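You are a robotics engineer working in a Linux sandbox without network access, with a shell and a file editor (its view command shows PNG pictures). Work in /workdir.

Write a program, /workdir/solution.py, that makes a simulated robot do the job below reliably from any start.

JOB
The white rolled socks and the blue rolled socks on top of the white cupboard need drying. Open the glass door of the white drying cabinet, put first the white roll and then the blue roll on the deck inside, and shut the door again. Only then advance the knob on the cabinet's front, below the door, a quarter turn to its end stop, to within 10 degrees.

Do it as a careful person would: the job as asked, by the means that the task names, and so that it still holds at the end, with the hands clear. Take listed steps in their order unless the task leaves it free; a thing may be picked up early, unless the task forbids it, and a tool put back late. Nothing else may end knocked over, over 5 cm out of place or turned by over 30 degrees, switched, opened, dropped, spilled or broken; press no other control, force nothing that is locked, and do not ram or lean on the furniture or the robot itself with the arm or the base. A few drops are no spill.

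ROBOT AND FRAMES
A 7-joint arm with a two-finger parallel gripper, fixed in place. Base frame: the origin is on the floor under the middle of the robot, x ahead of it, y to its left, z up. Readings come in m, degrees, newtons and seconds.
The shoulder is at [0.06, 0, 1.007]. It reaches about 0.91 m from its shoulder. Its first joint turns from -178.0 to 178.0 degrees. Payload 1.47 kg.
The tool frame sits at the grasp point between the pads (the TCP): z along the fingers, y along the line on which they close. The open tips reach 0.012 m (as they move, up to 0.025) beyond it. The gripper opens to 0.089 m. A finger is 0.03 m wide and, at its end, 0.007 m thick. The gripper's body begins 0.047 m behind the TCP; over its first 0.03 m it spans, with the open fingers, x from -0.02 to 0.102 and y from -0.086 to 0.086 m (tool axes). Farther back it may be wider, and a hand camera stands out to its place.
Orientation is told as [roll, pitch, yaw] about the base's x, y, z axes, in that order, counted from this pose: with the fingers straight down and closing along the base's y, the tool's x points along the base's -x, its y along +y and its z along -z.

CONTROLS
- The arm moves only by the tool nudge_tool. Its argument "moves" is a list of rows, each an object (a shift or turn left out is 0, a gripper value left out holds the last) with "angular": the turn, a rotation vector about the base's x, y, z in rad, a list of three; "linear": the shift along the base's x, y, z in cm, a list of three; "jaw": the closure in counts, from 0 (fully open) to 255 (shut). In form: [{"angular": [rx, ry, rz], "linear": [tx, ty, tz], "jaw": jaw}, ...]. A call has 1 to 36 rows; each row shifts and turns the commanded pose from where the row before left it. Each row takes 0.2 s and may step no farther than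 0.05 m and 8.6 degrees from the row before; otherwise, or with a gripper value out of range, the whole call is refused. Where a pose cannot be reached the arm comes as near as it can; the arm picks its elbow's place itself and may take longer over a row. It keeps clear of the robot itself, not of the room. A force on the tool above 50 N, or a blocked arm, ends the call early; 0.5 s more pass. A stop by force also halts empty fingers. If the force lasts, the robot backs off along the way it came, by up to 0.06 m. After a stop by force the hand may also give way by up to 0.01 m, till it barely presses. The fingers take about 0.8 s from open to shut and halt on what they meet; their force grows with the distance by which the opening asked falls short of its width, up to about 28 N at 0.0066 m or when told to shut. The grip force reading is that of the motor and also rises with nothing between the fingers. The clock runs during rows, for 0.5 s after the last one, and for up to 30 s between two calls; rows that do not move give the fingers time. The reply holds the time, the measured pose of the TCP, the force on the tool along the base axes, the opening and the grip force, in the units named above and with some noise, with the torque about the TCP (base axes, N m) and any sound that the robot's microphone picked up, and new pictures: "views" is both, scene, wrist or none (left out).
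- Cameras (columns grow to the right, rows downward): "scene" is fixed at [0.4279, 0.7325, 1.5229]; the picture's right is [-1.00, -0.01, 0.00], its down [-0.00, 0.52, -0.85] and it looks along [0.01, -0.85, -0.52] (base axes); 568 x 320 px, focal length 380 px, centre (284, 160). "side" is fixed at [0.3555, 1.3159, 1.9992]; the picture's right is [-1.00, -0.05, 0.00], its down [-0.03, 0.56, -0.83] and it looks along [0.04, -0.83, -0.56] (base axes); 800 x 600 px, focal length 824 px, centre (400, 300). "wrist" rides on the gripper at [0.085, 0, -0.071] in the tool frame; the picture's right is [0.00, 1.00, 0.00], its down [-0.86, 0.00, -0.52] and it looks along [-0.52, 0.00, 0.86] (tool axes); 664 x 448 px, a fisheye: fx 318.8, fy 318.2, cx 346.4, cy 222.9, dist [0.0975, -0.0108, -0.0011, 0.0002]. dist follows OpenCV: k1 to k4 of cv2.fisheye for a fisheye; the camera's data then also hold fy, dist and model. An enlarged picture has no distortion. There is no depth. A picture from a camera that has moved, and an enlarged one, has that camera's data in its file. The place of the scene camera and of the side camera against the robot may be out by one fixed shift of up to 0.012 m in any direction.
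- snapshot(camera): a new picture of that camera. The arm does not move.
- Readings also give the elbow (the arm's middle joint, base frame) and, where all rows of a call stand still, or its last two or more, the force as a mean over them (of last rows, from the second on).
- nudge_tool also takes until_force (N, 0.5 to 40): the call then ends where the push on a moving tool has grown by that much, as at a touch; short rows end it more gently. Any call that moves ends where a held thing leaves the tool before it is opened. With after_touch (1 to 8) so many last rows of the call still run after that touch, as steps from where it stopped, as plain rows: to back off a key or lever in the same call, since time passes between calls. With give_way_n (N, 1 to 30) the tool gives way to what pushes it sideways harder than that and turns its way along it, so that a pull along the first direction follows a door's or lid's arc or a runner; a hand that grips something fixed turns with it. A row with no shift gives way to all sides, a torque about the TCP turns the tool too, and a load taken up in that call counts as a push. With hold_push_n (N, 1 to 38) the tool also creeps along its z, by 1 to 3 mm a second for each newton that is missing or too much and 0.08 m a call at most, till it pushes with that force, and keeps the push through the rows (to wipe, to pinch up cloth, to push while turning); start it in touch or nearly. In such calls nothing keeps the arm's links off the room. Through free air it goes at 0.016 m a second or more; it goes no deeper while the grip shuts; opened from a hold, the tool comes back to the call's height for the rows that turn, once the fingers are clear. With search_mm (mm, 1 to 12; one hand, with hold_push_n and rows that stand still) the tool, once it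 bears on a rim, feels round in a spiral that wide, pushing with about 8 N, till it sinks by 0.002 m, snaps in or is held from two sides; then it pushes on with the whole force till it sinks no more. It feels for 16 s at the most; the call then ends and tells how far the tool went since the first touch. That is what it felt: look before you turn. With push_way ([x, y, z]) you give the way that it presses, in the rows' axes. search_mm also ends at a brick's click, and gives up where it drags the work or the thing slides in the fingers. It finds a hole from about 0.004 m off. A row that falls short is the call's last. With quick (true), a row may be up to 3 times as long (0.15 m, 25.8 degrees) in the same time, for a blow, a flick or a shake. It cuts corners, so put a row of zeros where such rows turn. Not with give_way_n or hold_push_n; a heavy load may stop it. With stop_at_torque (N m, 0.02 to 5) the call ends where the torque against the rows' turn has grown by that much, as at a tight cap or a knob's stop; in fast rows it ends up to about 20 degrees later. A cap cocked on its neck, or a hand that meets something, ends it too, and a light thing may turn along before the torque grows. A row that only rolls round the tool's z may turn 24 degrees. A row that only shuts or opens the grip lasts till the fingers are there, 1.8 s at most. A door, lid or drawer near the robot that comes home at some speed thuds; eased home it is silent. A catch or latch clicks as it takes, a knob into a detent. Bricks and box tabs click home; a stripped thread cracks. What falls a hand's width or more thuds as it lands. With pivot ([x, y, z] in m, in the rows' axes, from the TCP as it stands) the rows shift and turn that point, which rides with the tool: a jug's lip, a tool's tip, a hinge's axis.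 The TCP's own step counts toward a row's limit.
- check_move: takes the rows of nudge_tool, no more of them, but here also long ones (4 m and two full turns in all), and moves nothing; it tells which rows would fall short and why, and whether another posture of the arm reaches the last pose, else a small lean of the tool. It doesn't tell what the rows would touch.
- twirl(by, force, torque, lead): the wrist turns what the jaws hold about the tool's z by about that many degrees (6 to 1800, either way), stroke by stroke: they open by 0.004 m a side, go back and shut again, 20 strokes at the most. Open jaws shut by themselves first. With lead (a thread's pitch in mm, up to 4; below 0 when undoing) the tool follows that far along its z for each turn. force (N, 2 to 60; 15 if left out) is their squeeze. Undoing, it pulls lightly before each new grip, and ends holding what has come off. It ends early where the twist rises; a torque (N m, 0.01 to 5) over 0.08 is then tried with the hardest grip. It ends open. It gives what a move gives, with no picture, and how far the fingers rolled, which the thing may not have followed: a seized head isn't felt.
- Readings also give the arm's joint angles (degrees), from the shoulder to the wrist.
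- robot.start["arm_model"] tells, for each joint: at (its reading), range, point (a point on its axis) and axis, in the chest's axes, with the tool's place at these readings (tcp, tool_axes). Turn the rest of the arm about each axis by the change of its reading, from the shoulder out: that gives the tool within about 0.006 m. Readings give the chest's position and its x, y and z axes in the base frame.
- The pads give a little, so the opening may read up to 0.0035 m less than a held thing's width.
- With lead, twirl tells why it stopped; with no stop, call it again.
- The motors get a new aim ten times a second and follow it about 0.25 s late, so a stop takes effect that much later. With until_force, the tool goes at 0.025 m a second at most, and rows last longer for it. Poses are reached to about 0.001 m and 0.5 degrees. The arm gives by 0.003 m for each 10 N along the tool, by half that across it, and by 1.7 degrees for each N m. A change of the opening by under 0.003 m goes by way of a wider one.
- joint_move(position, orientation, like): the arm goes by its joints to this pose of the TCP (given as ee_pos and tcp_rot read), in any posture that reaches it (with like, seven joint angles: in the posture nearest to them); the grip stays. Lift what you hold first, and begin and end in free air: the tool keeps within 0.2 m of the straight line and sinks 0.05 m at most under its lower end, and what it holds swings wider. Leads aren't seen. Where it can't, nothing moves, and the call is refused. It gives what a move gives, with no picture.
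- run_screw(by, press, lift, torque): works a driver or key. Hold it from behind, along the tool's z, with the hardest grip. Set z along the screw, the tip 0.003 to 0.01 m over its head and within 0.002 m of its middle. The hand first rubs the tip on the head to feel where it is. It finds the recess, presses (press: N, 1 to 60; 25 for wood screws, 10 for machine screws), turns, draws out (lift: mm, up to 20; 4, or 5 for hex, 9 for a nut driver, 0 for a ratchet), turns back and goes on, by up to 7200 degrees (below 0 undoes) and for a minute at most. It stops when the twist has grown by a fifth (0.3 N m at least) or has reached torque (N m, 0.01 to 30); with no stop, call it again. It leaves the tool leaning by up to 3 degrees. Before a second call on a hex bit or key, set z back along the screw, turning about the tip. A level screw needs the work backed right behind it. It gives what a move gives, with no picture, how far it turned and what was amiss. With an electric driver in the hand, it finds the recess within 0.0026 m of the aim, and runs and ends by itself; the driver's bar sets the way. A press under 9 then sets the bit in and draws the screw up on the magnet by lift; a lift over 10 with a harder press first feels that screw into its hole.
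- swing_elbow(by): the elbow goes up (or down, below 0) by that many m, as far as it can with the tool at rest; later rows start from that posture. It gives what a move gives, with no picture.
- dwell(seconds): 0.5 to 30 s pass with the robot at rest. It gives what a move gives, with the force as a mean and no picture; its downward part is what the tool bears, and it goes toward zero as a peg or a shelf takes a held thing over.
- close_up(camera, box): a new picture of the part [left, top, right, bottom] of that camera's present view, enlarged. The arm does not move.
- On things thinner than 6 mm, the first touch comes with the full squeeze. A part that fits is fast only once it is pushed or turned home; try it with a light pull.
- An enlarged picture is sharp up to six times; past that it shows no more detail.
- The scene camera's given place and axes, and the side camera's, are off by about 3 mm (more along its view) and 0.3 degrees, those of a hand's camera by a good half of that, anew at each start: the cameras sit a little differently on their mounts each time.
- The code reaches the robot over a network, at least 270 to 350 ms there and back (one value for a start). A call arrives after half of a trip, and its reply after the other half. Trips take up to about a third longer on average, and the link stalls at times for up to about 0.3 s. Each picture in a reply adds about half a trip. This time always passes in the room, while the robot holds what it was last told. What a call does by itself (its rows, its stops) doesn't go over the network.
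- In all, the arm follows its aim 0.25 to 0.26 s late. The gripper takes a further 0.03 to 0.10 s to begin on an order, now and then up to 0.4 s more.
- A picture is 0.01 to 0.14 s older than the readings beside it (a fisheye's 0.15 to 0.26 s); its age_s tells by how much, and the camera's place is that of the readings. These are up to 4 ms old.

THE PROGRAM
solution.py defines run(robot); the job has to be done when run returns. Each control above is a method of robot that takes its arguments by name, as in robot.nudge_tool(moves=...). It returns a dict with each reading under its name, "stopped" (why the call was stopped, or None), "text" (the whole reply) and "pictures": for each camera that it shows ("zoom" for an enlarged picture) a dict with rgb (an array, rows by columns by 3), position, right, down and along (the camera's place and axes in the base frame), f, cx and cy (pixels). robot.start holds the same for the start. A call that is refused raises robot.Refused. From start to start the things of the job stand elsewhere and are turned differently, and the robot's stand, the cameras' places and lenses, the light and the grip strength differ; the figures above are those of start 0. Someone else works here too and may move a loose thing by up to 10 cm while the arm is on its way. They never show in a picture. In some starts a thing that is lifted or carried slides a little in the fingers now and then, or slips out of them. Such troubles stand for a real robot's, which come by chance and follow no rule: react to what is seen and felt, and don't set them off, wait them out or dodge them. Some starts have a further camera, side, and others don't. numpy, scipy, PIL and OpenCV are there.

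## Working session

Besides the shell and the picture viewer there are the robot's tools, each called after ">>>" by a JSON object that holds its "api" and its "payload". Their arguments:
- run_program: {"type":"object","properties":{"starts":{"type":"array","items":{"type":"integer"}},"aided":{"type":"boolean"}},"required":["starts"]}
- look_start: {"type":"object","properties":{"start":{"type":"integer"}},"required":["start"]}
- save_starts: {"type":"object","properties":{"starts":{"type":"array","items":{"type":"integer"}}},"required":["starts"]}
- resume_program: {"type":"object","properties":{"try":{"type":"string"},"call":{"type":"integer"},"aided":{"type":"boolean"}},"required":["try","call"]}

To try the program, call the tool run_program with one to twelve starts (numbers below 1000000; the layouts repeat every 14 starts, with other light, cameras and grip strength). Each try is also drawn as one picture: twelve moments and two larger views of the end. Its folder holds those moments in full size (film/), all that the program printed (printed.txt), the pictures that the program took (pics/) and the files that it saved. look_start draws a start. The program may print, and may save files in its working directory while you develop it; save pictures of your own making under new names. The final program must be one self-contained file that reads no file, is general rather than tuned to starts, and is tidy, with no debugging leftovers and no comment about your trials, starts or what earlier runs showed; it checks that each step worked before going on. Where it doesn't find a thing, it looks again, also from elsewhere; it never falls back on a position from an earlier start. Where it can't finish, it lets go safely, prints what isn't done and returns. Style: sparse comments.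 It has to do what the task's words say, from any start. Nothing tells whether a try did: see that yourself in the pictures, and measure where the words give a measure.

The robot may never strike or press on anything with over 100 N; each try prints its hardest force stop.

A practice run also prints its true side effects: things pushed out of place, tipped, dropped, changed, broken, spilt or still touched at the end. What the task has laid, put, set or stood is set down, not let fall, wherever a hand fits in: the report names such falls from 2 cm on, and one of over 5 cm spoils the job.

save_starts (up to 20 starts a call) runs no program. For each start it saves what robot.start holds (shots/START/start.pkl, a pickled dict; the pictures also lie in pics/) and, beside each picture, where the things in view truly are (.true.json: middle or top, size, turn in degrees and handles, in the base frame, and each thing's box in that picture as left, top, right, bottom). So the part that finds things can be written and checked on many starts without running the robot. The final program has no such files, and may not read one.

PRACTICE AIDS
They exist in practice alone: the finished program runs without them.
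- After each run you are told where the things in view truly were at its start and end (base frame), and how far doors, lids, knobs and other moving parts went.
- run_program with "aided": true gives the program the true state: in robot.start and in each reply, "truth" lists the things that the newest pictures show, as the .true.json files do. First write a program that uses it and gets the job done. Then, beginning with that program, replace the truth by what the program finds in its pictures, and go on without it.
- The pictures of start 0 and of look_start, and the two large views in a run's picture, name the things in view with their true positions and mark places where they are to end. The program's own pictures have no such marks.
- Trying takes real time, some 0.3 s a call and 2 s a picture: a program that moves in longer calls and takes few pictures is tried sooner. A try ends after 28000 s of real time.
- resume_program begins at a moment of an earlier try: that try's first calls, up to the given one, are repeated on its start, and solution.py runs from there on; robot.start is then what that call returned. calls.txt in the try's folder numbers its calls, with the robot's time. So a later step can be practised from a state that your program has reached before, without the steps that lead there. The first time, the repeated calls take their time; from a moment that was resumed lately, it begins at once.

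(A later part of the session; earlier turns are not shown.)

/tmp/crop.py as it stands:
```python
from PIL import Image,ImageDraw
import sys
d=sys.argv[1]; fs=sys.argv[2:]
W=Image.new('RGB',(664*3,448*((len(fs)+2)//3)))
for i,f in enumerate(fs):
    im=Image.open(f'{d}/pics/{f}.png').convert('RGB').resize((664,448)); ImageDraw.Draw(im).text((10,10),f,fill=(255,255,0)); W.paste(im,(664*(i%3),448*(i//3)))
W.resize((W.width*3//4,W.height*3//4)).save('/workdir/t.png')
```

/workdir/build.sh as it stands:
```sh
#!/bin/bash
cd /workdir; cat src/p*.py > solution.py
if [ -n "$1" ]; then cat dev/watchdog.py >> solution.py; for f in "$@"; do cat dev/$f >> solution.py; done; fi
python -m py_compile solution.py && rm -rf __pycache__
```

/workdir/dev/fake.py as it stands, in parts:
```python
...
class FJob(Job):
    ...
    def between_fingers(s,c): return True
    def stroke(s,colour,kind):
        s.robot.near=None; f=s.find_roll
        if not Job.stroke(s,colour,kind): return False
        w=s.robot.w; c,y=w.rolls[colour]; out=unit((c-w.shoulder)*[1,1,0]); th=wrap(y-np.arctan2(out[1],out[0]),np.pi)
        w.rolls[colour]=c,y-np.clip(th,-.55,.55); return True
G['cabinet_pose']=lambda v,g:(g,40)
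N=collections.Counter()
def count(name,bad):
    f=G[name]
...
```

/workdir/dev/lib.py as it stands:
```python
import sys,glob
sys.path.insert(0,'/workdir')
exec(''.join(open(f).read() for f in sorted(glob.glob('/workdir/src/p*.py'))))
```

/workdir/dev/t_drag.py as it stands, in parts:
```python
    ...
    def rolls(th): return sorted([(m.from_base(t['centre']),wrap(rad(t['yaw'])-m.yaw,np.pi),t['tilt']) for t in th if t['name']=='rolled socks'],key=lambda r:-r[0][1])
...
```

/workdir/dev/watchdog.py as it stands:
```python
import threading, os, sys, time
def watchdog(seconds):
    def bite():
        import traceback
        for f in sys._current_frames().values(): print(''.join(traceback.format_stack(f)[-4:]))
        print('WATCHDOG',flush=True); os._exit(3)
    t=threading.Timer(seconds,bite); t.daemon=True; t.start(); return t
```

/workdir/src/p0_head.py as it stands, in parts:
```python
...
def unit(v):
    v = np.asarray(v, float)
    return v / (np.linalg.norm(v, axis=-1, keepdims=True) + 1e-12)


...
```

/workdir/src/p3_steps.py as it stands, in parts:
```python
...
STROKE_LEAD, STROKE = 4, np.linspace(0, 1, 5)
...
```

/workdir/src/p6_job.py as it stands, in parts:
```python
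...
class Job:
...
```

```bash
cd /workdir/dev; python - <<'E'
s=open('fake.py').read()
a=s.index("    def stroke(s,colour,kind):"); b=s.index("G['cabinet_pose']")
s=s[:a]+'''    def stroke(s,colour,kind):
        s.robot.near=None; f=s.arm.travel; got=[]
        s.arm.travel=lambda *a,**k:(got.append(f(*a,**k)),got[-1])[1]
        ok=Job.stroke(s,colour,kind); del s.arm.travel
        if not ok: return False
        d=(got[-1].P[0,-2]-got[-1].P[0,STROKE_LEAD])*[1,1,0]; L=np.linalg.norm(d)
        w=s.robot.w; c,y=w.rolls[colour]; w.rolls[colour]=c+unit(d)*(.04 if kind is raking else L-.025),y; return True
'''+s[b:]
open('fake.py','w').write(s)
E
(OMP_NUM_THREADS=1 OPENBLAS_NUM_THREADS=1 timeout 575 python fake.py "range(1400,1428)" v) 2>&1 | cut -c1-220
```

```text
1401 [-0.752  0.158] 45 [0.063 0.243] 45 [0.262 0.234] -5 t 165 cpu 11 least 0.005 [-0.023  0.198  0.902] n 1 len 1.45 noroute 0 noway 37 Stopped: the blue roll is out of reach. Not done: put the blue roll on the deck; s
1400 [-0.534  0.2  ] 0 [0.009 0.328] 43 [0.063 0.198] -45 t 329 cpu 18 least 0.004 [ 0.07  -0.14   0.912] n 2 len 3.05 noroute 0 noway 0 
1402 [-0.552  0.157] 45 [0.025 0.134] -69 [0.156 0.217] 85 t 353 cpu 22 least 0.006 [-0.128 -0.183  0.778] n 3 len 3.79 noroute 0 noway 4 
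1403 [-0.584  0.2  ] 0 [0.013 0.301] 77 [0.01  0.132] 82 t 318 cpu 19 least 0.005 [ 0.034 -0.215  0.921] n 2 len 2.83 noroute 0 noway 0 
1405 [-0.534  0.2  ] 0 [0.103 0.067] -1 [0.019 0.236] 82 t 340 cpu 18 least 0.006 [ 0.082 -0.231  0.91 ] n 2 len 3.04 noroute 0 noway 0 
1404 [-0.494  0.34 ] 90 [0.007 0.1  ] 68 [0.161 0.076] -37 t 328 cpu 28 least 0.004 [ 0.04  -0.142  0.928] n 2 len 3.19 noroute 3 noway 0 
1406 [-0.702  0.207] 45 [0.188 0.086] 50 [-0.001  0.285] -86 t 368 cpu 23 least 0.005 [ 0.025 -0.204  0.922] n 3 len 3.52 noroute 0 noway 7 
1407 [-0.444  0.29 ] 90 [0.167 0.228] -3 [0.111 0.331] 80 t 316 cpu 30 least 0.002 [ 0.038 -0.129  0.926] n 2 len 3.27 noroute 5 noway 0 
1408 [-0.584  0.25 ] 0 [0.155 0.109] -19 [0.035 0.238] 19 t 315 cpu 17 least 0.002 [ 0.036 -0.132  0.926] n 2 len 2.71 noroute 0 noway 0 
1409 [-0.702  0.207] 45 [0.059 0.219] 53 [0.214 0.173] -3 t 331 cpu 19 least 0.005 [ 0.032 -0.228  0.923] n 3 len 3.30 noroute 0 noway 5 
1410 [-0.702  0.207] 45 [0.008 0.298] 60 [0.211 0.192] 34 t 333 cpu 18 least 0.006 [ 0.065 -0.245  0.92 ] n 2 len 4.09 noroute 0 noway 0 
1411 [-0.534  0.25 ] 0 [0.035 0.341] 3 [0.034 0.18 ] -26 t 328 cpu 18 least 0.005 [-0.076  0.02   1.141] n 2 len 3.63 noroute 0 noway 0 
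1412 [-0.351  0.357] 45 [0.082 0.255] -34 [0.155 0.059] 5 t 324 cpu 19 least 0.005 [0.138 0.061 0.849] n 2 len 2.56 noroute 0 noway 0 
1414 [-0.534  0.2  ] 0 [0.009 0.328] 43 [0.063 0.198] -45 t 315 cpu 17 least 0.005 [ 0.038 -0.137  0.925] n 2 len 2.61 noroute 0 noway 0 
1413 [-0.701  0.208] 45 [0.106 0.301] 77 [0.217 0.155] 15 t 368 cpu 28 least 0.005 [ 0.061 -0.232  0.917] n 3 len 4.03 noroute 1 noway 4 
1415 [-0.752  0.158] 45 [0.063 0.243] 45 [0.262 0.234] -5 t 175 cpu 11 least 0.007 [-0.419  0.456  1.226] n 1 len 1.43 noroute 0 noway 37 Stopped: the blue roll is out of reach. Not done: put the blue roll on the deck; s
1416 [-0.552  0.157] 45 [0.025 0.134] -69 [0.156 0.217] 85 t 382 cpu 22 least 0.006 [ 0.072 -0.114  0.91 ] n 3 len 3.94 noroute 0 noway 3 
1417 [-0.584  0.2  ] 0 [0.013 0.301] 77 [0.01  0.132] 82 t 341 cpu 19 least 0.005 [ 0.028 -0.219  0.922] n 2 len 2.24 noroute 0 noway 0 
1419 [-0.534  0.2  ] 0 [0.103 0.067] -1 [0.019 0.236] 82 t 329 cpu 19 least 0.005 [-0.294 -0.129  1.123] n 2 len 2.55 noroute 0 noway 0 
1418 [-0.494  0.34 ] 90 [0.007 0.1  ] 68 [0.161 0.076] -37 t 330 cpu 27 least 0.006 [ 0.038 -0.134  0.924] n 2 len 3.14 noroute 3 noway 0 
1420 [-0.702  0.207] 45 [0.188 0.086] 50 [-0.001  0.285] -86 t 385 cpu 25 least 0.004 [ 0.028 -0.228  0.927] n 3 len 2.96 noroute 0 noway 7 
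1421 [-0.444  0.29 ] 90 [0.167 0.228] -3 [0.111 0.331] 80 t 329 cpu 31 least 0.006 [ 0.04  -0.243  0.921] n 2 len 4.61 noroute 3 noway 0 
1422 [-0.584  0.25 ] 0 [0.155 0.109] -19 [0.035 0.238] 19 t 298 cpu 19 least 0.002 [-0.276  0.114  1.117] n 2 len 2.08 noroute 0 noway 0 
1423 [-0.702  0.207] 45 [0.059 0.219] 53 [0.214 0.173] -3 t 361 cpu 21 least 0.007 [ 0.068 -0.126  0.92 ] n 3 len 4.20 noroute 0 noway 2 
1424 [-0.702  0.207] 45 [0.008 0.298] 60 [0.211 0.192] 34 t 346 cpu 22 least 0.006 [ 0.036 -0.213  0.922] n 2 len 3.64 noroute 0 noway 0 
1426 [-0.351  0.357] 45 [0.082 0.255] -34 [0.155 0.059] 5 t 304 cpu 18 least 0.007 [0.13  0.059 0.863] n 2 len 2.75 noroute 0 noway 0 
1425 [-0.534  0.25 ] 0 [0.035 0.341] 3 [0.034 0.18 ] -26 t 330 cpu 26 least 0.005 [ 0.068 -0.105  0.909] n 2 len 4.23 noroute 3 noway 0 
1427 [-0.701  0.208] 45 [0.106 0.301] 77 [0.217 0.155] 15 t 317 cpu 20 least 0.006 [0.082 0.244 0.975] n 2 len 3.31 noroute 1 noway 0 
ok 26 / 28 t 335.238 cpu 21.762 least 0.005 n 2.269 len 3.280 void 0.962 top 1.298 noroute 0.731 noway 1.231 plans 13.577
```

```bash
cd /workdir; ./build.sh log.py; cd dev; (OMP_NUM_THREADS=1 OPENBLAS_NUM_THREADS=1 timeout 575 python fake.py "range(14,54)") 2>&1 | cut -c1-220
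```

```text
15 [-0.534  0.4  ] 0 [0.008 0.224] -64 [0.129 0.157] -8 t 360 cpu 35 least 0.005 [ 0.076 -0.099  0.911] n 2 len 3.74 noroute 4 noway 0 
26 [-0.352  0.392] -45 [0.099 0.242] -60 [0.1   0.107] 1 t 349 cpu 34 least 0.000 [ 0.073 -0.119  0.912] n 2 len 3.51 noroute 6 noway 0 
28 [-0.402  0.442] -45 [0.006 0.07 ] -31 [0.141 0.152] 57 t 441 cpu 57 least 0.003 [ 0.064 -0.205  0.909] n 4 len 4.90 noroute 13 noway 8 
35 [-0.602  0.392] -45 [0.029 0.344] -26 [0.105 0.225] -72 t 474 cpu 44 least 0.001 [ 0.068 -0.18   0.911] n 12 len 4.59 noroute 0 noway 33 Stopped: the blue roll does not get onto the deck. Not done: put the blue roll o
37 [-0.484  0.35 ] 0 [0.127 0.149] -9 [0.019 0.305] 36 t 335 cpu 38 least 0.005 [-0.249  0.113  1.115] n 2 len 3.26 noroute 5 noway 0 
40 [-0.352  0.308] 45 [0.011 0.259] 76 [0.086 0.155] 18 t 364 cpu 35 least 0.003 [ 0.036 -0.138  0.929] n 2 len 2.84 noroute 4 noway 0 
50 [-0.552  0.442] -45 [0.175 0.125] 26 [0.012 0.219] -18 t 39 cpu 6 least 0.059 [-0.079  0.24   1.114] n 0 len 0.00 noroute 0 noway 6 Stopped: there is no free way to the handle. Not done: open the door; put the white r
ok 38 / 40 t 334.905 cpu 23.223 least 0.004 n 2.368 len 3.210 void 0.943 top 1.260 noroute 1.132 noway 1.079 plans 14.211
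```

>>> {"api": "run_program", "payload": {"starts": [304,318,332,303,317,307,321,335,300,314,296,310], "aided": true}}

```text
start 304: the program ran to its end; ended at 424 s after 156 calls; force stops 0; side effects: none; picture: runs/033_start304/film.png
truly, at the start (base frame, m): shoe dryer door middle [0.836, 0.225, 0.985], turned to 0.0 degrees (shut 0.0, open 110.0); rolled socks middle [0.498, 0.567, 0.83], turned -75.0 degrees; shoe dryer top [0.953, 0.36, 0.864], turned -45.0 degrees; rolled socks middle [0.716, 0.635, 0.83], turned 79.0 degrees; shoe dryer knob middle [0.869, 0.172, 0.829], turned to 0.0 degrees (shut 0.0, open 90.0)
truly, at the end (base frame, m): shoe dryer door middle [0.836, 0.225, 0.985], turned to 0.0 degrees (shut 0.0, open 110.0); rolled socks middle [0.947, 0.239, 0.894], turned -133.0 degrees; rolled socks middle [0.867, 0.309, 0.894], turned 44.0 degrees; shoe dryer knob middle [0.869, 0.172, 0.829], turned to 90.0 degrees (shut 0.0, open 90.0)
truly, parts that move: shoe dryer door turns from 0 (shut) to 110 (open) degrees: 0 at the start, 0 to 105.2 on the way, 0 at the end; shoe dryer knob turns from 0 (shut) to 90 (open) degrees: 0 at the start, 0 to 90 on the way, 90 at the end; top right shoe care cupboard drawer slides from 0 (shut) to 348 (open) mm: 0 at the start, 0 to 0 on the way, 0 at the end; shoe dryer fan turns from 0 (shut) to 360 (open) degrees: -0 at the start, -0 to -0 on the way, 0 at the end; top left shoe care cupboard drawer slides from 0 (shut) to 348 (open) mm: 0 at the start, 0 to 0 on the way, 0 at the end; shoe care cupboard door turns from 0 (shut) to 108 (open) degrees: 0 at the start, 0 to 0 on the way, 0 at the end; dampness needle turns from 0 (shut) to 64 (open) degrees: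 -0 at the start, -0 to -0 on the way, -0 at the end
Both rolls are on the deck, the door is shut and the knob is at its end stop.

start 318: the program ran to its end; ended at 107 s after 38 calls; force stops 0; side effects: none; picture: runs/033_start318/film.png
truly, at the start (base frame, m): shoe dryer door middle [0.836, 0.225, 0.985], turned to 0.0 degrees (shut 0.0, open 110.0); rolled socks middle [0.498, 0.567, 0.83], turned -75.0 degrees; shoe dryer top [0.953, 0.36, 0.864], turned -45.0 degrees; rolled socks middle [0.716, 0.635, 0.83], turned 79.0 degrees; shoe dryer knob middle [0.869, 0.172, 0.829], turned to 0.0 degrees (shut 0.0, open 90.0)
truly, at the end (base frame, m): shoe dryer door middle [0.836, 0.225, 0.985], turned to 0.0 degrees (shut 0.0, open 110.0); rolled socks middle [0.498, 0.567, 0.83], turned -75.0 degrees; rolled socks middle [0.716, 0.635, 0.83], turned 79.0 degrees; shoe dryer knob middle [0.869, 0.172, 0.829], turned to 0.0 degrees (shut 0.0, open 90.0)
truly, parts that move: shoe dryer door turns from 0 (shut) to 110 (open) degrees: 0 at the start, 0 to 0 on the way, 0 at the end; shoe dryer knob turns from 0 (shut) to 90 (open) degrees: 0 at the start, 0 to 0 on the way, 0 at the end; top right shoe care cupboard drawer slides from 0 (shut) to 348 (open) mm: 0 at the start, 0 to 0 on the way, 0 at the end; shoe dryer fan turns from 0 (shut) to 360 (open) degrees: -0 at the start, -0 to -0 on the way, -0 at the end; top left shoe care cupboard drawer slides from 0 (shut) to 348 (open) mm: 0 at the start, 0 to 0 on the way, 0 at the end
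Stopped: the white roll is not to be seen. Not done: find the rolls; open the door; put the white roll on the deck; put the blue roll on the deck; shut the door; turn the knob.

start 332: the program ran to its end; ended at 419 s after 152 calls; force stops 0; side effects: none; picture: runs/033_start332/film.png
truly, at the start (base frame, m): shoe dryer door middle [0.836, 0.225, 0.985], turned to 0.0 degrees (shut 0.0, open 110.0); rolled socks middle [0.499, 0.566, 0.83], turned -76.0 degrees; shoe dryer top [0.953, 0.359, 0.864], turned -45.0 degrees; rolled socks middle [0.716, 0.634, 0.83], turned 79.0 degrees; shoe dryer knob middle [0.869, 0.172, 0.829], turned to 0.0 degrees (shut 0.0, open 90.0)
truly, at the end (base frame, m): shoe dryer door middle [0.836, 0.225, 0.985], turned to 0.0 degrees (shut 0.0, open 110.0); rolled socks middle [0.925, 0.255, 0.894], turned -111.0 degrees; shoe dryer top [0.953, 0.359, 0.864], turned -45.0 degrees; rolled socks middle [0.86, 0.318, 0.894], turned 53.0 degrees; shoe dryer knob middle [0.869, 0.172, 0.829], turned to 90.0 degrees (shut 0.0, open 90.0)
truly, parts that move: shoe dryer door turns from 0 (shut) to 110 (open) degrees: 0 at the start, 0 to 105.2 on the way, 0 at the end; shoe dryer knob turns from 0 (shut) to 90 (open) degrees: 0 at the start, 0 to 90 on the way, 90 at the end; top right shoe care cupboard drawer slides from 0 (shut) to 348 (open) mm: 0 at the start, 0 to 0 on the way, 0 at the end; top left shoe care cupboard drawer slides from 0 (shut) to 348 (open) mm: 0 at the start, 0 to 0 on the way, 0 at the end; shoe dryer fan turns from 0 (shut) to 360 (open) degrees: 0 at the start, 0 to 0 on the way, 0 at the end; dampness needle turns from 0 (shut) to 64 (open) degrees: -0 at the start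, -0 to -0 on the way, -0 at the end
Both rolls are on the deck, the door is shut and the knob is at its end stop.

start 303: the program ran to its end; ended at 442 s after 166 calls; force stops 0; side effects: none; picture: runs/033_start303/film.png
truly, at the start (base frame, m): shoe dryer door middle [0.836, 0.225, 0.985], turned to 0.0 degrees (shut 0.0, open 110.0); rolled socks middle [0.59, 0.547, 0.83], turned -82.0 degrees; rolled socks middle [0.732, 0.623, 0.83], turned -138.0 degrees; shoe dryer knob middle [0.869, 0.172, 0.829], turned to 0.0 degrees (shut 0.0, open 90.0)
truly, at the end (base frame, m): shoe dryer door middle [0.836, 0.225, 0.985], turned to 0.0 degrees (shut 0.0, open 110.0); rolled socks middle [0.94, 0.249, 0.894], turned -151.0 degrees; rolled socks middle [0.877, 0.327, 0.894], turned -131.0 degrees; shoe dryer knob middle [0.869, 0.172, 0.829], turned to 90.0 degrees (shut 0.0, open 90.0)
truly, parts that move: shoe dryer door turns from 0 (shut) to 110 (open) degrees: 0 at the start, 0 to 105.9 on the way, 0 at the end; shoe dryer knob turns from 0 (shut) to 90 (open) degrees: 0 at the start, 0 to 90 on the way, 90 at the end; shoe care cupboard door turns from 0 (shut) to 108 (open) degrees: 0 at the start, 0 to 0 on the way, 0 at the end; top right shoe care cupboard drawer slides from 0 (shut) to 348 (open) mm: 0 at the start, 0 to 0 on the way, 0 at the end; top left shoe care cupboard drawer slides from 0 (shut) to 348 (open) mm: 0 at the start, 0 to 0 on the way, 0 at the end; shoe dryer fan turns from 0 (shut) to 360 (open) degrees: -0 at the start, -0 to -0 on the way, -0 at the end; dampness needle turns from 0 (shut) to 64 (open) degrees: -0 at the start, -0 to -0 on the way, -0 at the end
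Both rolls are on the deck, the door is shut and the knob is at its end stop.

start 317: the program ran to its end; ended at 491 s after 186 calls; force stops 0; side effects: none; picture: runs/033_start317/film.png
truly, at the start (base frame, m): shoe dryer door middle [0.836, 0.225, 0.985], turned to 0.0 degrees (shut 0.0, open 110.0); rolled socks middle [0.59, 0.547, 0.83], turned -82.0 degrees; shoe dryer top [0.953, 0.36, 0.864], turned -45.0 degrees; rolled socks middle [0.732, 0.623, 0.83], turned -138.0 degrees; shoe dryer knob middle [0.869, 0.172, 0.829], turned to 0.0 degrees (shut 0.0, open 90.0)
truly, at the end (base frame, m): shoe dryer door middle [0.836, 0.226, 0.985], turned to 0.0 degrees (shut 0.0, open 110.0); rolled socks middle [0.937, 0.237, 0.895], turned -153.0 degrees; shoe dryer top [0.953, 0.36, 0.864], turned -45.0 degrees; rolled socks middle [0.869, 0.318, 0.898], turned -148.0 degrees; shoe dryer knob middle [0.869, 0.172, 0.829], turned to 90.0 degrees (shut 0.0, open 90.0)
truly, parts that move: shoe dryer door turns from 0 (shut) to 110 (open) degrees: 0 at the start, 0 to 106.5 on the way, 0 at the end; shoe dryer knob turns from 0 (shut) to 90 (open) degrees: 0 at the start, 0 to 90 on the way, 90 at the end; shoe dryer fan turns from 0 (shut) to 360 (open) degrees: -0 at the start, -0 to -0 on the way, -0 at the end; top left shoe care cupboard drawer slides from 0 (shut) to 348 (open) mm: 0 at the start, 0 to 0 on the way, 0 at the end; top right shoe care cupboard drawer slides from 0 (shut) to 348 (open) mm: 0 at the start, 0 to 0 on the way, 0 at the end; shoe care cupboard door turns from 0 (shut) to 108 (open) degrees: 0 at the start, 0 to 0 on the way, 0 at the end; dampness needle turns from 0 (shut) to 64 (open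) degrees: -0 at the start, -0 to -0 on the way, -0 at the end
Both rolls are on the deck, the door is shut and the knob is at its end stop.

start 307: the program ran to its end; ended at 479 s after 183 calls; force stops 0; side effects: none; picture: runs/033_start307/film.png
truly, at the start (base frame, m): shoe dryer door middle [0.836, 0.225, 0.985], turned to 0.0 degrees (shut 0.0, open 110.0); rolled socks middle [0.565, 0.637, 0.83], turned 122.0 degrees; shoe dryer top [0.953, 0.359, 0.864], turned -45.0 degrees; rolled socks middle [0.747, 0.612, 0.83], turned -120.0 degrees; shoe dryer knob middle [0.869, 0.172, 0.829], turned to 0.0 degrees (shut 0.0, open 90.0)
truly, at the end (base frame, m): shoe dryer door middle [0.836, 0.225, 0.985], turned to 0.0 degrees (shut 0.0, open 110.0); rolled socks middle [0.94, 0.238, 0.895], turned 36.0 degrees; shoe dryer top [0.953, 0.359, 0.864], turned -45.0 degrees; rolled socks middle [0.863, 0.316, 0.894], turned -133.0 degrees; shoe dryer knob middle [0.869, 0.172, 0.829], turned to 90.0 degrees (shut 0.0, open 90.0)
truly, parts that move: shoe dryer door turns from 0 (shut) to 110 (open) degrees: 0 at the start, 0 to 107.4 on the way, 0 at the end; shoe dryer knob turns from 0 (shut) to 90 (open) degrees: 0 at the start, 0 to 90 on the way, 90 at the end; shoe dryer fan turns from 0 (shut) to 360 (open) degrees: -0 at the start, -0 to -0 on the way, 0 at the end; top right shoe care cupboard drawer slides from 0 (shut) to 348 (open) mm: 0 at the start, 0 to 0 on the way, 0 at the end; top left shoe care cupboard drawer slides from 0 (shut) to 348 (open) mm: 0 at the start, 0 to 0 on the way, 0 at the end; shoe care cupboard door turns from 0 (shut) to 108 (open) degrees: 0 at the start, 0 to 0 on the way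, 0 at the end; dampness needle turns from 0 (shut) to 64 (open) degrees: -0 at the start, -0 to -0 on the way, -0 at the end
Both rolls are on the deck, the door is shut and the knob is at its end stop.

start 321: the program ran to its end; ended at 430 s after 152 calls; force stops 0; side effects: none; picture: runs/033_start321/film.png
truly, at the start (base frame, m): shoe dryer door middle [0.836, 0.225, 0.985], turned to 0.0 degrees (shut 0.0, open 110.0); rolled socks middle [0.565, 0.637, 0.83], turned 122.0 degrees; rolled socks middle [0.746, 0.613, 0.83], turned -119.0 degrees; shoe dryer knob middle [0.869, 0.172, 0.829], turned to 0.0 degrees (shut 0.0, open 90.0)
truly, at the end (base frame, m): shoe dryer door middle [0.836, 0.225, 0.985], turned to 0.0 degrees (shut 0.0, open 110.0); rolled socks middle [0.93, 0.242, 0.894], turned 44.0 degrees; shoe dryer top [0.953, 0.36, 0.864], turned -45.0 degrees; rolled socks middle [0.867, 0.327, 0.894], turned -124.0 degrees; shoe dryer knob middle [0.869, 0.172, 0.829], turned to 90.0 degrees (shut 0.0, open 90.0)
truly, parts that move: shoe dryer door turns from 0 (shut) to 110 (open) degrees: 0 at the start, 0 to 106.7 on the way, 0 at the end; shoe dryer knob turns from 0 (shut) to 90 (open) degrees: 0 at the start, 0 to 90 on the way, 90 at the end; shoe dryer fan turns from 0 (shut) to 360 (open) degrees: -0 at the start, -0 to -0 on the way, 0 at the end; top right shoe care cupboard drawer slides from 0 (shut) to 348 (open) mm: 0 at the start, 0 to 0 on the way, 0 at the end; top left shoe care cupboard drawer slides from 0 (shut) to 348 (open) mm: 0 at the start, 0 to 0 on the way, 0 at the end; dampness needle turns from 0 (shut) to 64 (open) degrees: -0 at the start, -0 to -0 on the way, -0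 at the end
Both rolls are on the deck, the door is shut and the knob is at its end stop.

start 335: the program ran to its end; ended at 462 s after 170 calls; force stops 0; side effects: none; picture: runs/033_start335/film.png
truly, at the start (base frame, m): shoe dryer door middle [0.836, 0.225, 0.985], turned to 0.0 degrees (shut 0.0, open 110.0); rolled socks middle [0.565, 0.637, 0.83], turned 122.0 degrees; shoe dryer top [0.953, 0.36, 0.864], turned -45.0 degrees; rolled socks middle [0.746, 0.613, 0.83], turned -119.0 degrees; shoe dryer knob middle [0.869, 0.172, 0.829], turned to 0.0 degrees (shut 0.0, open 90.0)
truly, at the end (base frame, m): shoe dryer door middle [0.836, 0.226, 0.985], turned to 0.0 degrees (shut 0.0, open 110.0); rolled socks middle [0.935, 0.241, 0.894], turned 22.0 degrees; rolled socks middle [0.858, 0.328, 0.895], turned -118.0 degrees; shoe dryer knob middle [0.869, 0.172, 0.829], turned to 90.0 degrees (shut 0.0, open 90.0)
truly, parts that move: shoe dryer door turns from 0 (shut) to 110 (open) degrees: 0 at the start, 0 to 106.5 on the way, 0 at the end; shoe dryer knob turns from 0 (shut) to 90 (open) degrees: 0 at the start, 0 to 90 on the way, 90 at the end; top right shoe care cupboard drawer slides from 0 (shut) to 348 (open) mm: 0 at the start, 0 to 0 on the way, 0 at the end; top left shoe care cupboard drawer slides from 0 (shut) to 348 (open) mm: 0 at the start, 0 to 0 on the way, 0 at the end; shoe dryer fan turns from 0 (shut) to 360 (open) degrees: -0 at the start, -0 to -0 on the way, -0 at the end; dampness needle turns from 0 (shut) to 64 (open) degrees: -0 at the start, -0 to -0 on the way, -0 at the end
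Both rolls are on the deck, the door is shut and the knob is at its end stop.

start 300: the program ran to its end; ended at 472 s after 172 calls; force stops 0; side effects: none; picture: runs/033_start300/film.png
truly, at the start (base frame, m): shoe dryer door middle [0.836, 0.225, 0.985], turned to 0.0 degrees (shut 0.0, open 110.0); rolled socks middle [0.775, 0.544, 0.83], turned 95.0 degrees; shoe dryer top [0.953, 0.36, 0.864], turned -45.0 degrees; rolled socks middle [0.501, 0.551, 0.83], turned -41.0 degrees; shoe dryer knob middle [0.869, 0.172, 0.829], turned to 0.0 degrees (shut 0.0, open 90.0)
truly, at the end (base frame, m): shoe dryer door middle [0.836, 0.225, 0.985], turned to 0.0 degrees (shut 0.0, open 110.0); rolled socks middle [0.94, 0.234, 0.894], turned 28.0 degrees; shoe dryer top [0.953, 0.36, 0.864], turned -45.0 degrees; rolled socks middle [0.877, 0.338, 0.894], turned 28.0 degrees; shoe dryer knob middle [0.869, 0.172, 0.829], turned to 90.0 degrees (shut 0.0, open 90.0)
truly, parts that move: shoe dryer door turns from 0 (shut) to 110 (open) degrees: 0 at the start, 0 to 105.7 on the way, 0 at the end; shoe dryer knob turns from 0 (shut) to 90 (open) degrees: 0 at the start, 0 to 90 on the way, 90 at the end; shoe dryer fan turns from 0 (shut) to 360 (open) degrees: -0 at the start, -0 to -0 on the way, 0 at the end; top right shoe care cupboard drawer slides from 0 (shut) to 348 (open) mm: 0 at the start, 0 to 0 on the way, 0 at the end; shoe care cupboard door turns from 0 (shut) to 108 (open) degrees: 0 at the start, 0 to 0 on the way, 0 at the end; top left shoe care cupboard drawer slides from 0 (shut) to 348 (open) mm: 0 at the start, 0 to 0 on the way, 0 at the end; dampness needle turns from 0 (shut) to 64 (open) degrees: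 -0 at the start, -0 to -0 on the way, -0 at the end
Both rolls are on the deck, the door is shut and the knob is at its end stop.

start 314: the program ran to its end; ended at 420 s after 147 calls; force stops 0; side effects: none; picture: runs/033_start314/film.png
truly, at the start (base frame, m): shoe dryer door middle [0.836, 0.225, 0.985], turned to 0.0 degrees (shut 0.0, open 110.0); rolled socks middle [0.775, 0.544, 0.83], turned 95.0 degrees; shoe dryer top [0.953, 0.36, 0.864], turned -45.0 degrees; rolled socks middle [0.501, 0.551, 0.83], turned -41.0 degrees; shoe dryer knob middle [0.869, 0.172, 0.829], turned to 0.0 degrees (shut 0.0, open 90.0)
truly, at the end (base frame, m): shoe dryer door middle [0.836, 0.225, 0.985], turned to 0.0 degrees (shut 0.0, open 110.0); rolled socks middle [0.973, 0.259, 0.894], turned 55.0 degrees; rolled socks middle [0.885, 0.325, 0.894], turned 22.0 degrees; shoe dryer knob middle [0.869, 0.172, 0.829], turned to 90.0 degrees (shut 0.0, open 90.0)
truly, parts that move: shoe dryer door turns from 0 (shut) to 110 (open) degrees: 0 at the start, 0 to 105.8 on the way, 0 at the end; shoe dryer knob turns from 0 (shut) to 90 (open) degrees: 0 at the start, 0 to 90 on the way, 90 at the end; shoe dryer fan turns from 0 (shut) to 360 (open) degrees: -0 at the start, -0 to -0 on the way, 0 at the end; top right shoe care cupboard drawer slides from 0 (shut) to 348 (open) mm: 0 at the start, 0 to 0 on the way, 0 at the end; shoe care cupboard door turns from 0 (shut) to 108 (open) degrees: 0 at the start, 0 to 0 on the way, 0 at the end; top left shoe care cupboard drawer slides from 0 (shut) to 348 (open) mm: 0 at the start, 0 to 0 on the way, 0 at the end; dampness needle turns from 0 (shut) to 64 (open) degrees: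 -0 at the start, -0 to -0 on the way, -0 at the end
Both rolls are on the deck, the door is shut and the knob is at its end stop.

start 296: the program ran to its end; ended at 455 s after 167 calls; force stops 0; side effects: none; picture: runs/033_start296/film.png
truly, at the start (base frame, m): shoe dryer door middle [0.695, 0.155, 0.985], turned to 0.0 degrees (shut 0.0, open 110.0); rolled socks middle [0.484, 0.391, 0.83], turned -24.0 degrees; shoe dryer top [0.812, 0.289, 0.864], turned -45.0 degrees; rolled socks middle [0.518, 0.543, 0.83], turned 130.0 degrees; shoe dryer knob middle [0.728, 0.101, 0.829], turned to 0.0 degrees (shut 0.0, open 90.0)
truly, at the end (base frame, m): shoe dryer door middle [0.695, 0.155, 0.985], turned to 0.0 degrees (shut 0.0, open 110.0); rolled socks middle [0.787, 0.18, 0.894], turned 38.0 degrees; rolled socks middle [0.721, 0.262, 0.894], turned -132.0 degrees; shoe dryer knob middle [0.728, 0.101, 0.829], turned to 90.0 degrees (shut 0.0, open 90.0)
truly, parts that move: shoe dryer door turns from 0 (shut) to 110 (open) degrees: 0 at the start, 0 to 106.7 on the way, 0 at the end; shoe dryer knob turns from 0 (shut) to 90 (open) degrees: 0 at the start, 0 to 90 on the way, 90 at the end; top left shoe care cupboard drawer slides from 0 (shut) to 348 (open) mm: 0 at the start, 0 to 0 on the way, 0 at the end; top right shoe care cupboard drawer slides from 0 (shut) to 348 (open) mm: 0 at the start, 0 to 0 on the way, 0 at the end; shoe care cupboard door turns from 0 (shut) to 108 (open) degrees: 0 at the start, 0 to 0 on the way, 0 at the end; shoe dryer fan turns from 0 (shut) to 360 (open) degrees: -0 at the start, -0 to -0 on the way, -0 at the end; dampness needle turns from 0 (shut) to 64 (open) degrees: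 -0 at the start, -0 to -0 on the way, -0 at the end
Both rolls are on the deck, the door is shut and the knob is at its end stop.

start 310: the program ran to its end; ended at 468 s after 166 calls; force stops 0; side effects: none; picture: runs/033_start310/film.png
truly, at the start (base frame, m): shoe dryer door middle [0.695, 0.154, 0.985], turned to 0.0 degrees (shut 0.0, open 110.0); rolled socks middle [0.484, 0.391, 0.83], turned -24.0 degrees; shoe dryer top [0.812, 0.288, 0.864], turned -45.0 degrees; rolled socks middle [0.518, 0.542, 0.83], turned 130.0 degrees; shoe dryer knob middle [0.728, 0.101, 0.829], turned to 0.0 degrees (shut 0.0, open 90.0)
truly, at the end (base frame, m): shoe dryer door middle [0.695, 0.154, 0.985], turned to 0.0 degrees (shut 0.0, open 110.0); rolled socks middle [0.798, 0.165, 0.894], turned 33.0 degrees; rolled socks middle [0.72, 0.249, 0.894], turned -133.0 degrees; shoe dryer knob middle [0.728, 0.101, 0.829], turned to 90.0 degrees (shut 0.0, open 90.0)
truly, parts that move: shoe dryer door turns from 0 (shut) to 110 (open) degrees: 0 at the start, 0 to 106.5 on the way, 0 at the end; shoe dryer knob turns from 0 (shut) to 90 (open) degrees: 0 at the start, 0 to 90 on the way, 90 at the end; top right shoe care cupboard drawer slides from 0 (shut) to 348 (open) mm: 0 at the start, 0 to 0 on the way, 0 at the end; top left shoe care cupboard drawer slides from 0 (shut) to 348 (open) mm: 0 at the start, 0 to 0 on the way, 0 at the end; shoe care cupboard door turns from 0 (shut) to 108 (open) degrees: 0 at the start, 0 to 0 on the way, 0 at the end; shoe dryer fan turns from 0 (shut) to 360 (open) degrees: -0 at the start, -0 to -0 on the way, -0 at the end; dampness needle turns from 0 (shut) to 64 (open) degrees: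 -0 at the start, -0 to -0 on the way, -0 at the end
Both rolls are on the deck, the door is shut and the knob is at its end stop.
```

```bash
cd /workdir; cut -c1-220 runs/033_start318/log.txt; ls runs/033_start318/pics | grep png | tr '\n' ' '; python /tmp/crop.py runs/033_start318 $(ls runs/033_start318/pics | grep png | sed 's/.png//' | sed -n 3,14p)
```

```text
find_cabinet @ 0
  . cabinet_guesses ((49.509 [0.717 0.349 0.    0.784]) (49.504 [0.717 0.349 0.    0.784]) (49.490 [0.717 0.349 0.    0.785]))
  measure_cabinet @ 0
    -> travel looking = way q [ 23  10 -14 132 -20 -31  16]
    # 4 truth door 0.0 | roll [-0.001  0.309  0.83 ] 60 | roll [0.201 0.204 0.83 ] 34 | knob 0.0
    . cabinet_pose ([0.703 0.347 0.    0.79 ] 34.448)
  -> measure_cabinet = True 
-> find_cabinet = None hinge err [0.002 0.002 0.   ] yaw 45.25
prepare @ 4
  find_roll white @ 4
    -> travel looking = way q [ 42   7   2 121 -15   8  17]
    # 7 truth door 0.0 | roll [0.012 0.3   0.83 ] 60 | roll [0.214 0.193 0.83 ] 34 | knob 0.0
    . fit_roll ([0.381 0.029 0.83 ] 0.817 0.504 0.004)
    -> see_roll white = False 
    -> travel looking = way q [ 49  31 -11 101 -18  -4  24]
    # 11 truth door 0.0 | roll [0.012 0.3   0.83 ] 60 | roll [0.214 0.193 0.83 ] 34 | knob 0.0
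    . fit_roll ([ 0.38  -0.017  0.83 ] -0.512 0.046 1.018)
    . fit_roll ([0.549 0.059 0.83 ] 1.091 0.000 0.001)
    . fit_roll ([0.504 0.146 0.83 ] -0.115 -0.002 0.498)
    -> see_roll white = False 
    -> travel looking = way q [ -3  52   8  98 -41 -53  14]
    # 18 truth door 0.0 | roll [0.012 0.3   0.83 ] 60 | roll [0.214 0.193 0.83 ] 34 | knob 0.0 | drawer 0.0 | fan -0.0
    . fit_roll ([ 0.281 -0.108  0.893] 0.060 0.000 0.000)
    -> see_roll white = False 
    -> travel looking = way q [ 33  19  27 109   1  14 -14]
    # 23 truth door 0.0 | roll [0.012 0.3   0.83 ] 60 | roll [0.214 0.193 0.83 ] 34 | knob 0.0 | drawer 0.0
    . fit_roll ([0.447 0.167 0.83 ] -0.388 0.020 1.016)
    . fit_roll ([0.432 0.274 0.83 ] -0.131 0.354 0.774)
    -> see_roll white = False 
    -> travel looking = way q [ 60  20 -10 103 -39  36  73]
    # 28 truth door 0.0 | roll [0.012 0.3   0.83 ] 60 | roll [0.214 0.193 0.83 ] 34 | knob 0.0
    . fit_roll ([0.006 0.302 0.83 ] 1.048 0.950 0.322)
    . fit_roll ([ 0.013 -0.037  0.83 ] -1.458 0.134 1.013)
    -> see_roll white = False 
    -> travel looking = way q [ 26  25  -4  73 -11  18  14]
    # 33 truth door 0.0 | roll [0.012 0.3   0.83 ] 60 | roll [0.214 0.193 0.83 ] 34 | knob 0.0
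    . fit_roll ([0.399 0.126 0.83 ] -1.207 0.057 1.013)
    . fit_roll ([0.341 0.066 0.83 ] 0.131 0.009 0.018)
    . fit_roll ([0.52  0.166 0.83 ] 0.551 -0.014 0.067)
    -> see_roll white = False 
    !! find_roll Stuck('the white roll is not to be seen')
  !! prepare Stuck('the white roll is not to be seen')
withdraw @ 36
  -> travel resting = way q [24 -8 -2 84 -4 61  5]
real 122 robot 106.6
000_scene.png 000_side.png 000_wrist.png 006_wrist.png 010_wrist.png 011_zoom.png 015_wrist.png 016_zoom.png 017_zoom.png 018_zoom.png 025_wrist.png 026_zoom.png 032_wrist.png 033_zoom.png 034_zoom.png 039_wrist.png 040_zoom.png 041_zoom.png 045_wrist.png 046_zoom.png 047_zoom.png 049_zoom.png 
```

View /workdir/t.png

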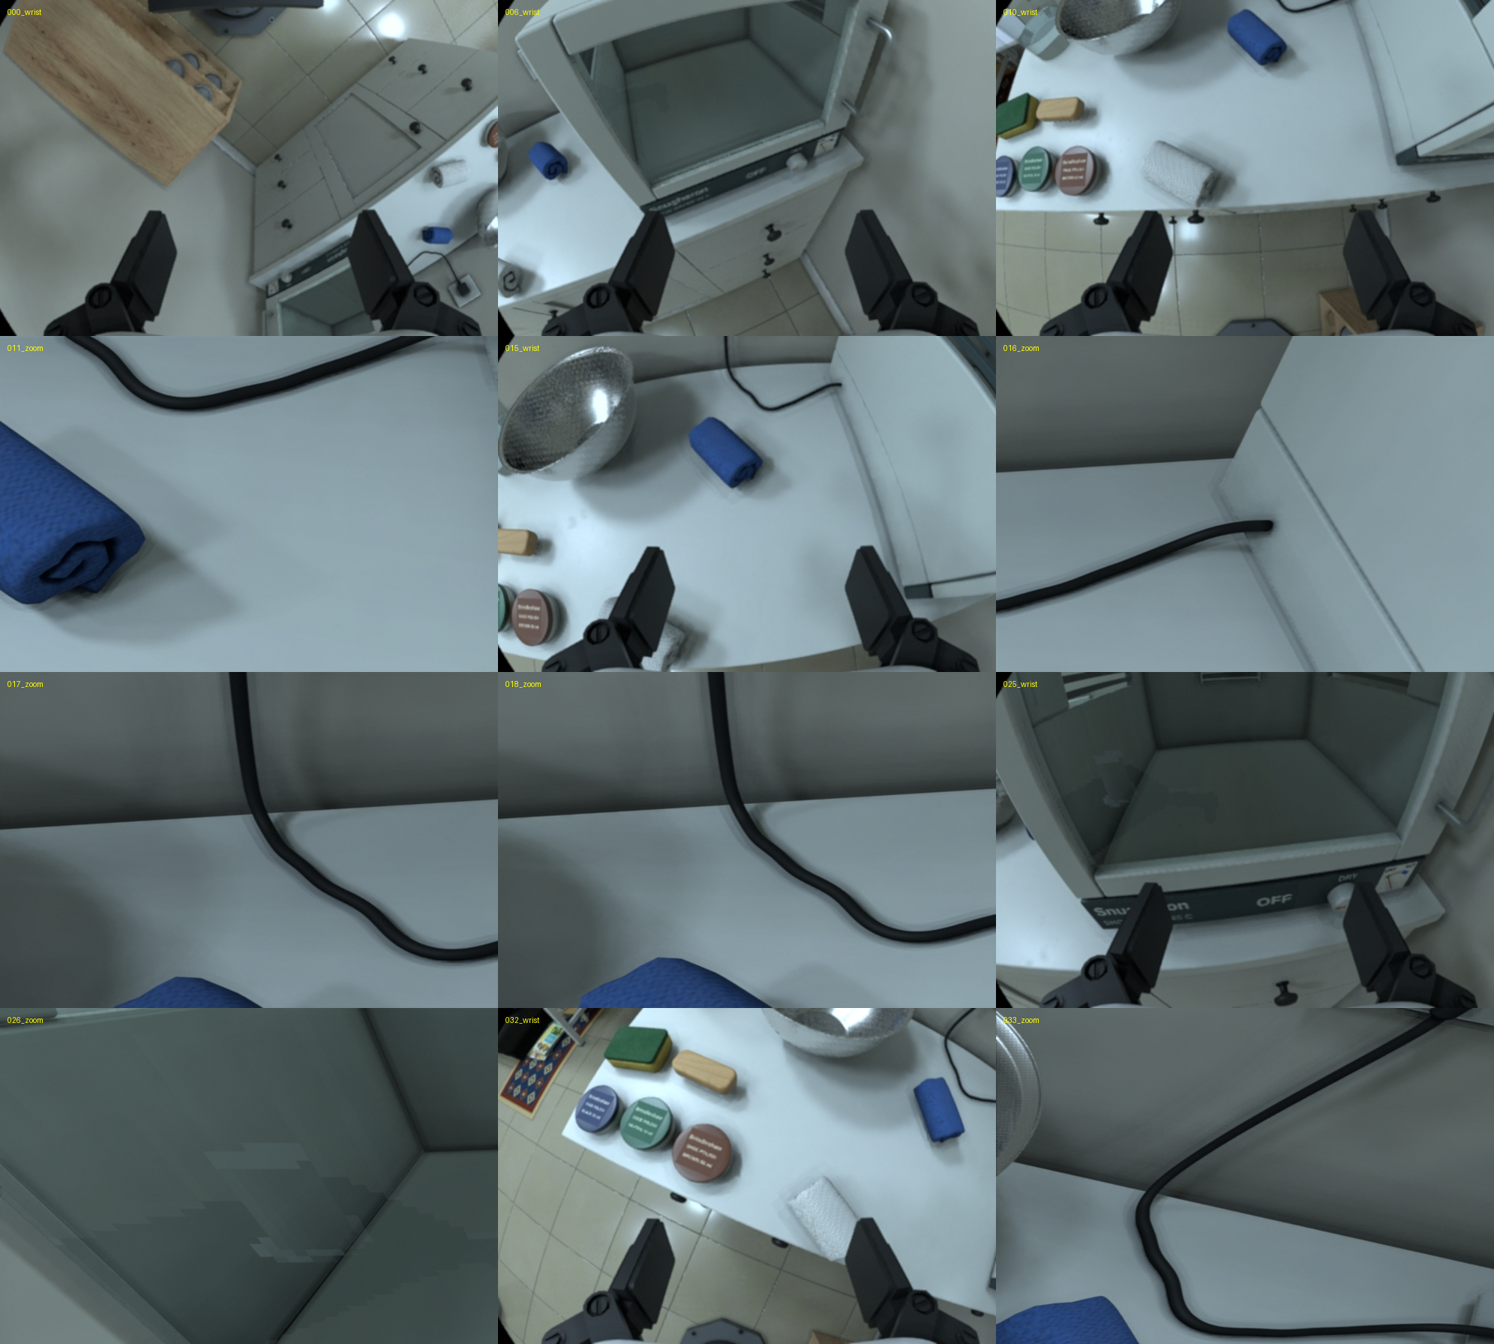

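```bash
cd /workdir/dev; cat data.py | head -60; cat ../runs/033_start318/pics/010_wrist.json; ls ../runs/033_start318 ../runs/033_start318/pics | head -30; cat fine1.py | head -30; cat tex1.py | head -40
```

```text
from lib import *
import pickle,glob,time
from cam0 import show
np.set_printoptions(precision=3,suppress=True,linewidth=200)
def records(pattern='007_*',tags=None):
    for f in sorted(glob.glob(f'/workdir/runs/{pattern}/data.pkl')):
        for r in pickle.load(open(f,'rb')):
            if tags and r['tag'] not in tags: continue
            r['pic']['rgb']=cv2.imdecode(r['pic']['rgb'],1); r['run']=f.split('/')[-2]
            m=Model([.06,0,1.007]); m.place(r['origin'],r['yaw']); m.width=r['width']; r['m']=m
            yield r
def fit(im,w): return cv2.resize(im,(w,int(im.shape[0]*w/im.shape[1])),interpolation=cv2.INTER_AREA)
{"position": [0.5141, 0.4529, 1.1216], "right": [0.6646, -0.7471, 0.008], "down": [-0.7273, -0.6493, -0.222], "along": [0.171, 0.1417, -0.975], "f": 318.8, "cx": 346.4, "cy": 222.9, "fy": 318.2, "dist": [0.0975, -0.0108, -0.0011, 0.0002], "model": "fisheye", "age_s": 0.189}../runs/033_start318:
calls.pkl
calls.txt
film
film.png
log.txt
pics
printed.txt
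solution.py

../runs/033_start318/pics:
000_scene.json
000_scene.png
000_side.json
000_side.png
000_wrist.json
000_wrist.png
006_wrist.json
006_wrist.png
010_wrist.json
010_wrist.png
011_zoom.json
011_zoom.png
015_wrist.json
015_wrist.png
016_zoom.json
016_zoom.png
017_zoom.json
017_zoom.png
018_zoom.json
from data import *
def view_of(r):
    m=r['m']; p,R=r['pose']; return View(r['pic'],hand_parts(m.to_base(p),m.axes@R,r['width']))
if __name__=='__main__':
  rng=np.random.default_rng(0)
  for free in (0,1):
    E=[]
    for r in records(tags=['front']):
        v=view_of(r); m=r['m']; pose=np.r_[m.origin,m.yaw]+rng.uniform(-1,1,4)*[.02,.02,0,.04]
        for span in (.02,.01): pose,val=climb(edge_score(v,CABINET_EDGES,None,span),pose,(span/2,span/2,0,2*span))
        c=val
        for span in (.005,.0025,.0012): pose,val=climb(edge_score(v,PANEL_EDGES,None,span,1.0),pose,(span/2,span/2,span/2*free,2*span),20)
        e=Model([0,0,1]); e.place(pose[:3],pose[3]); err=lambda p: m.from_base(e.to_base(p))-p
        E.append(np.r_[err(KNOB)*1000,err(np.array([0,0,.9]))[:2]*1000,np.degrees(pose[3]-m.yaw)]); print(r['run'],round(c,1),round(val,1),E[-1].round(1))
    print('mean',np.mean(E,0).round(2),'sd',np.std(E,0).round(2))
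  im=v.rgb.copy(); im[~v.clear]*=[.3,1.5,.3]; show([np.clip(im,0,255).astype(np.uint8)])
from data import *
import sys
def knit(v,dist):
    g=np.log(v.rgb.astype(np.float32).mean(2)+12)
    mm=v.focus[0]/dist/1000   # px per mm
    s=max(0.45*mm,0.6)
    B=lambda a,s: cv2.GaussianBlur(a,(0,0),s)
    d=B(g,s)-B(g,2.2*s)
    gx,gy=cv2.Sobel(d,-1,1,0)/8*s,cv2.Sobel(d,-1,0,1)/8*s
    w=max(1.5*mm,1.5)
    a,b,c=B(gx*gx,w),B(gx*gy,w),B(gy*gy,w)
    return np.sqrt(np.maximum((a+c)/2-np.hypot((a-c)/2,b),0))
ims=[]
for run in sys.argv[1:]:
  seen=set()
  for r in records(run,['over','rollzoom','pre','prezoom']):
    if r['tag'] in seen: continue
    seen.add(r['tag'])
    v=View(r['pic']); c=r['m'].to_base(r['rolls'][0][0]); dist=np.linalg.norm(c-v.position)
    t=knit(v,dist); uv=v.project(c).astype(int); h=int(.075*v.focus[0]/dist)
    cut=lambda im: cv2.resize(cv2.getRectSubPix(im,(2*h,2*h),tuple(map(float,uv))),(200,200),interpolation=cv2.INTER_AREA)
    ims+=[cut(v.rgb),cut(np.clip(t*255/.004,0,255).astype(np.uint8))]
show(ims,cols=8)
```

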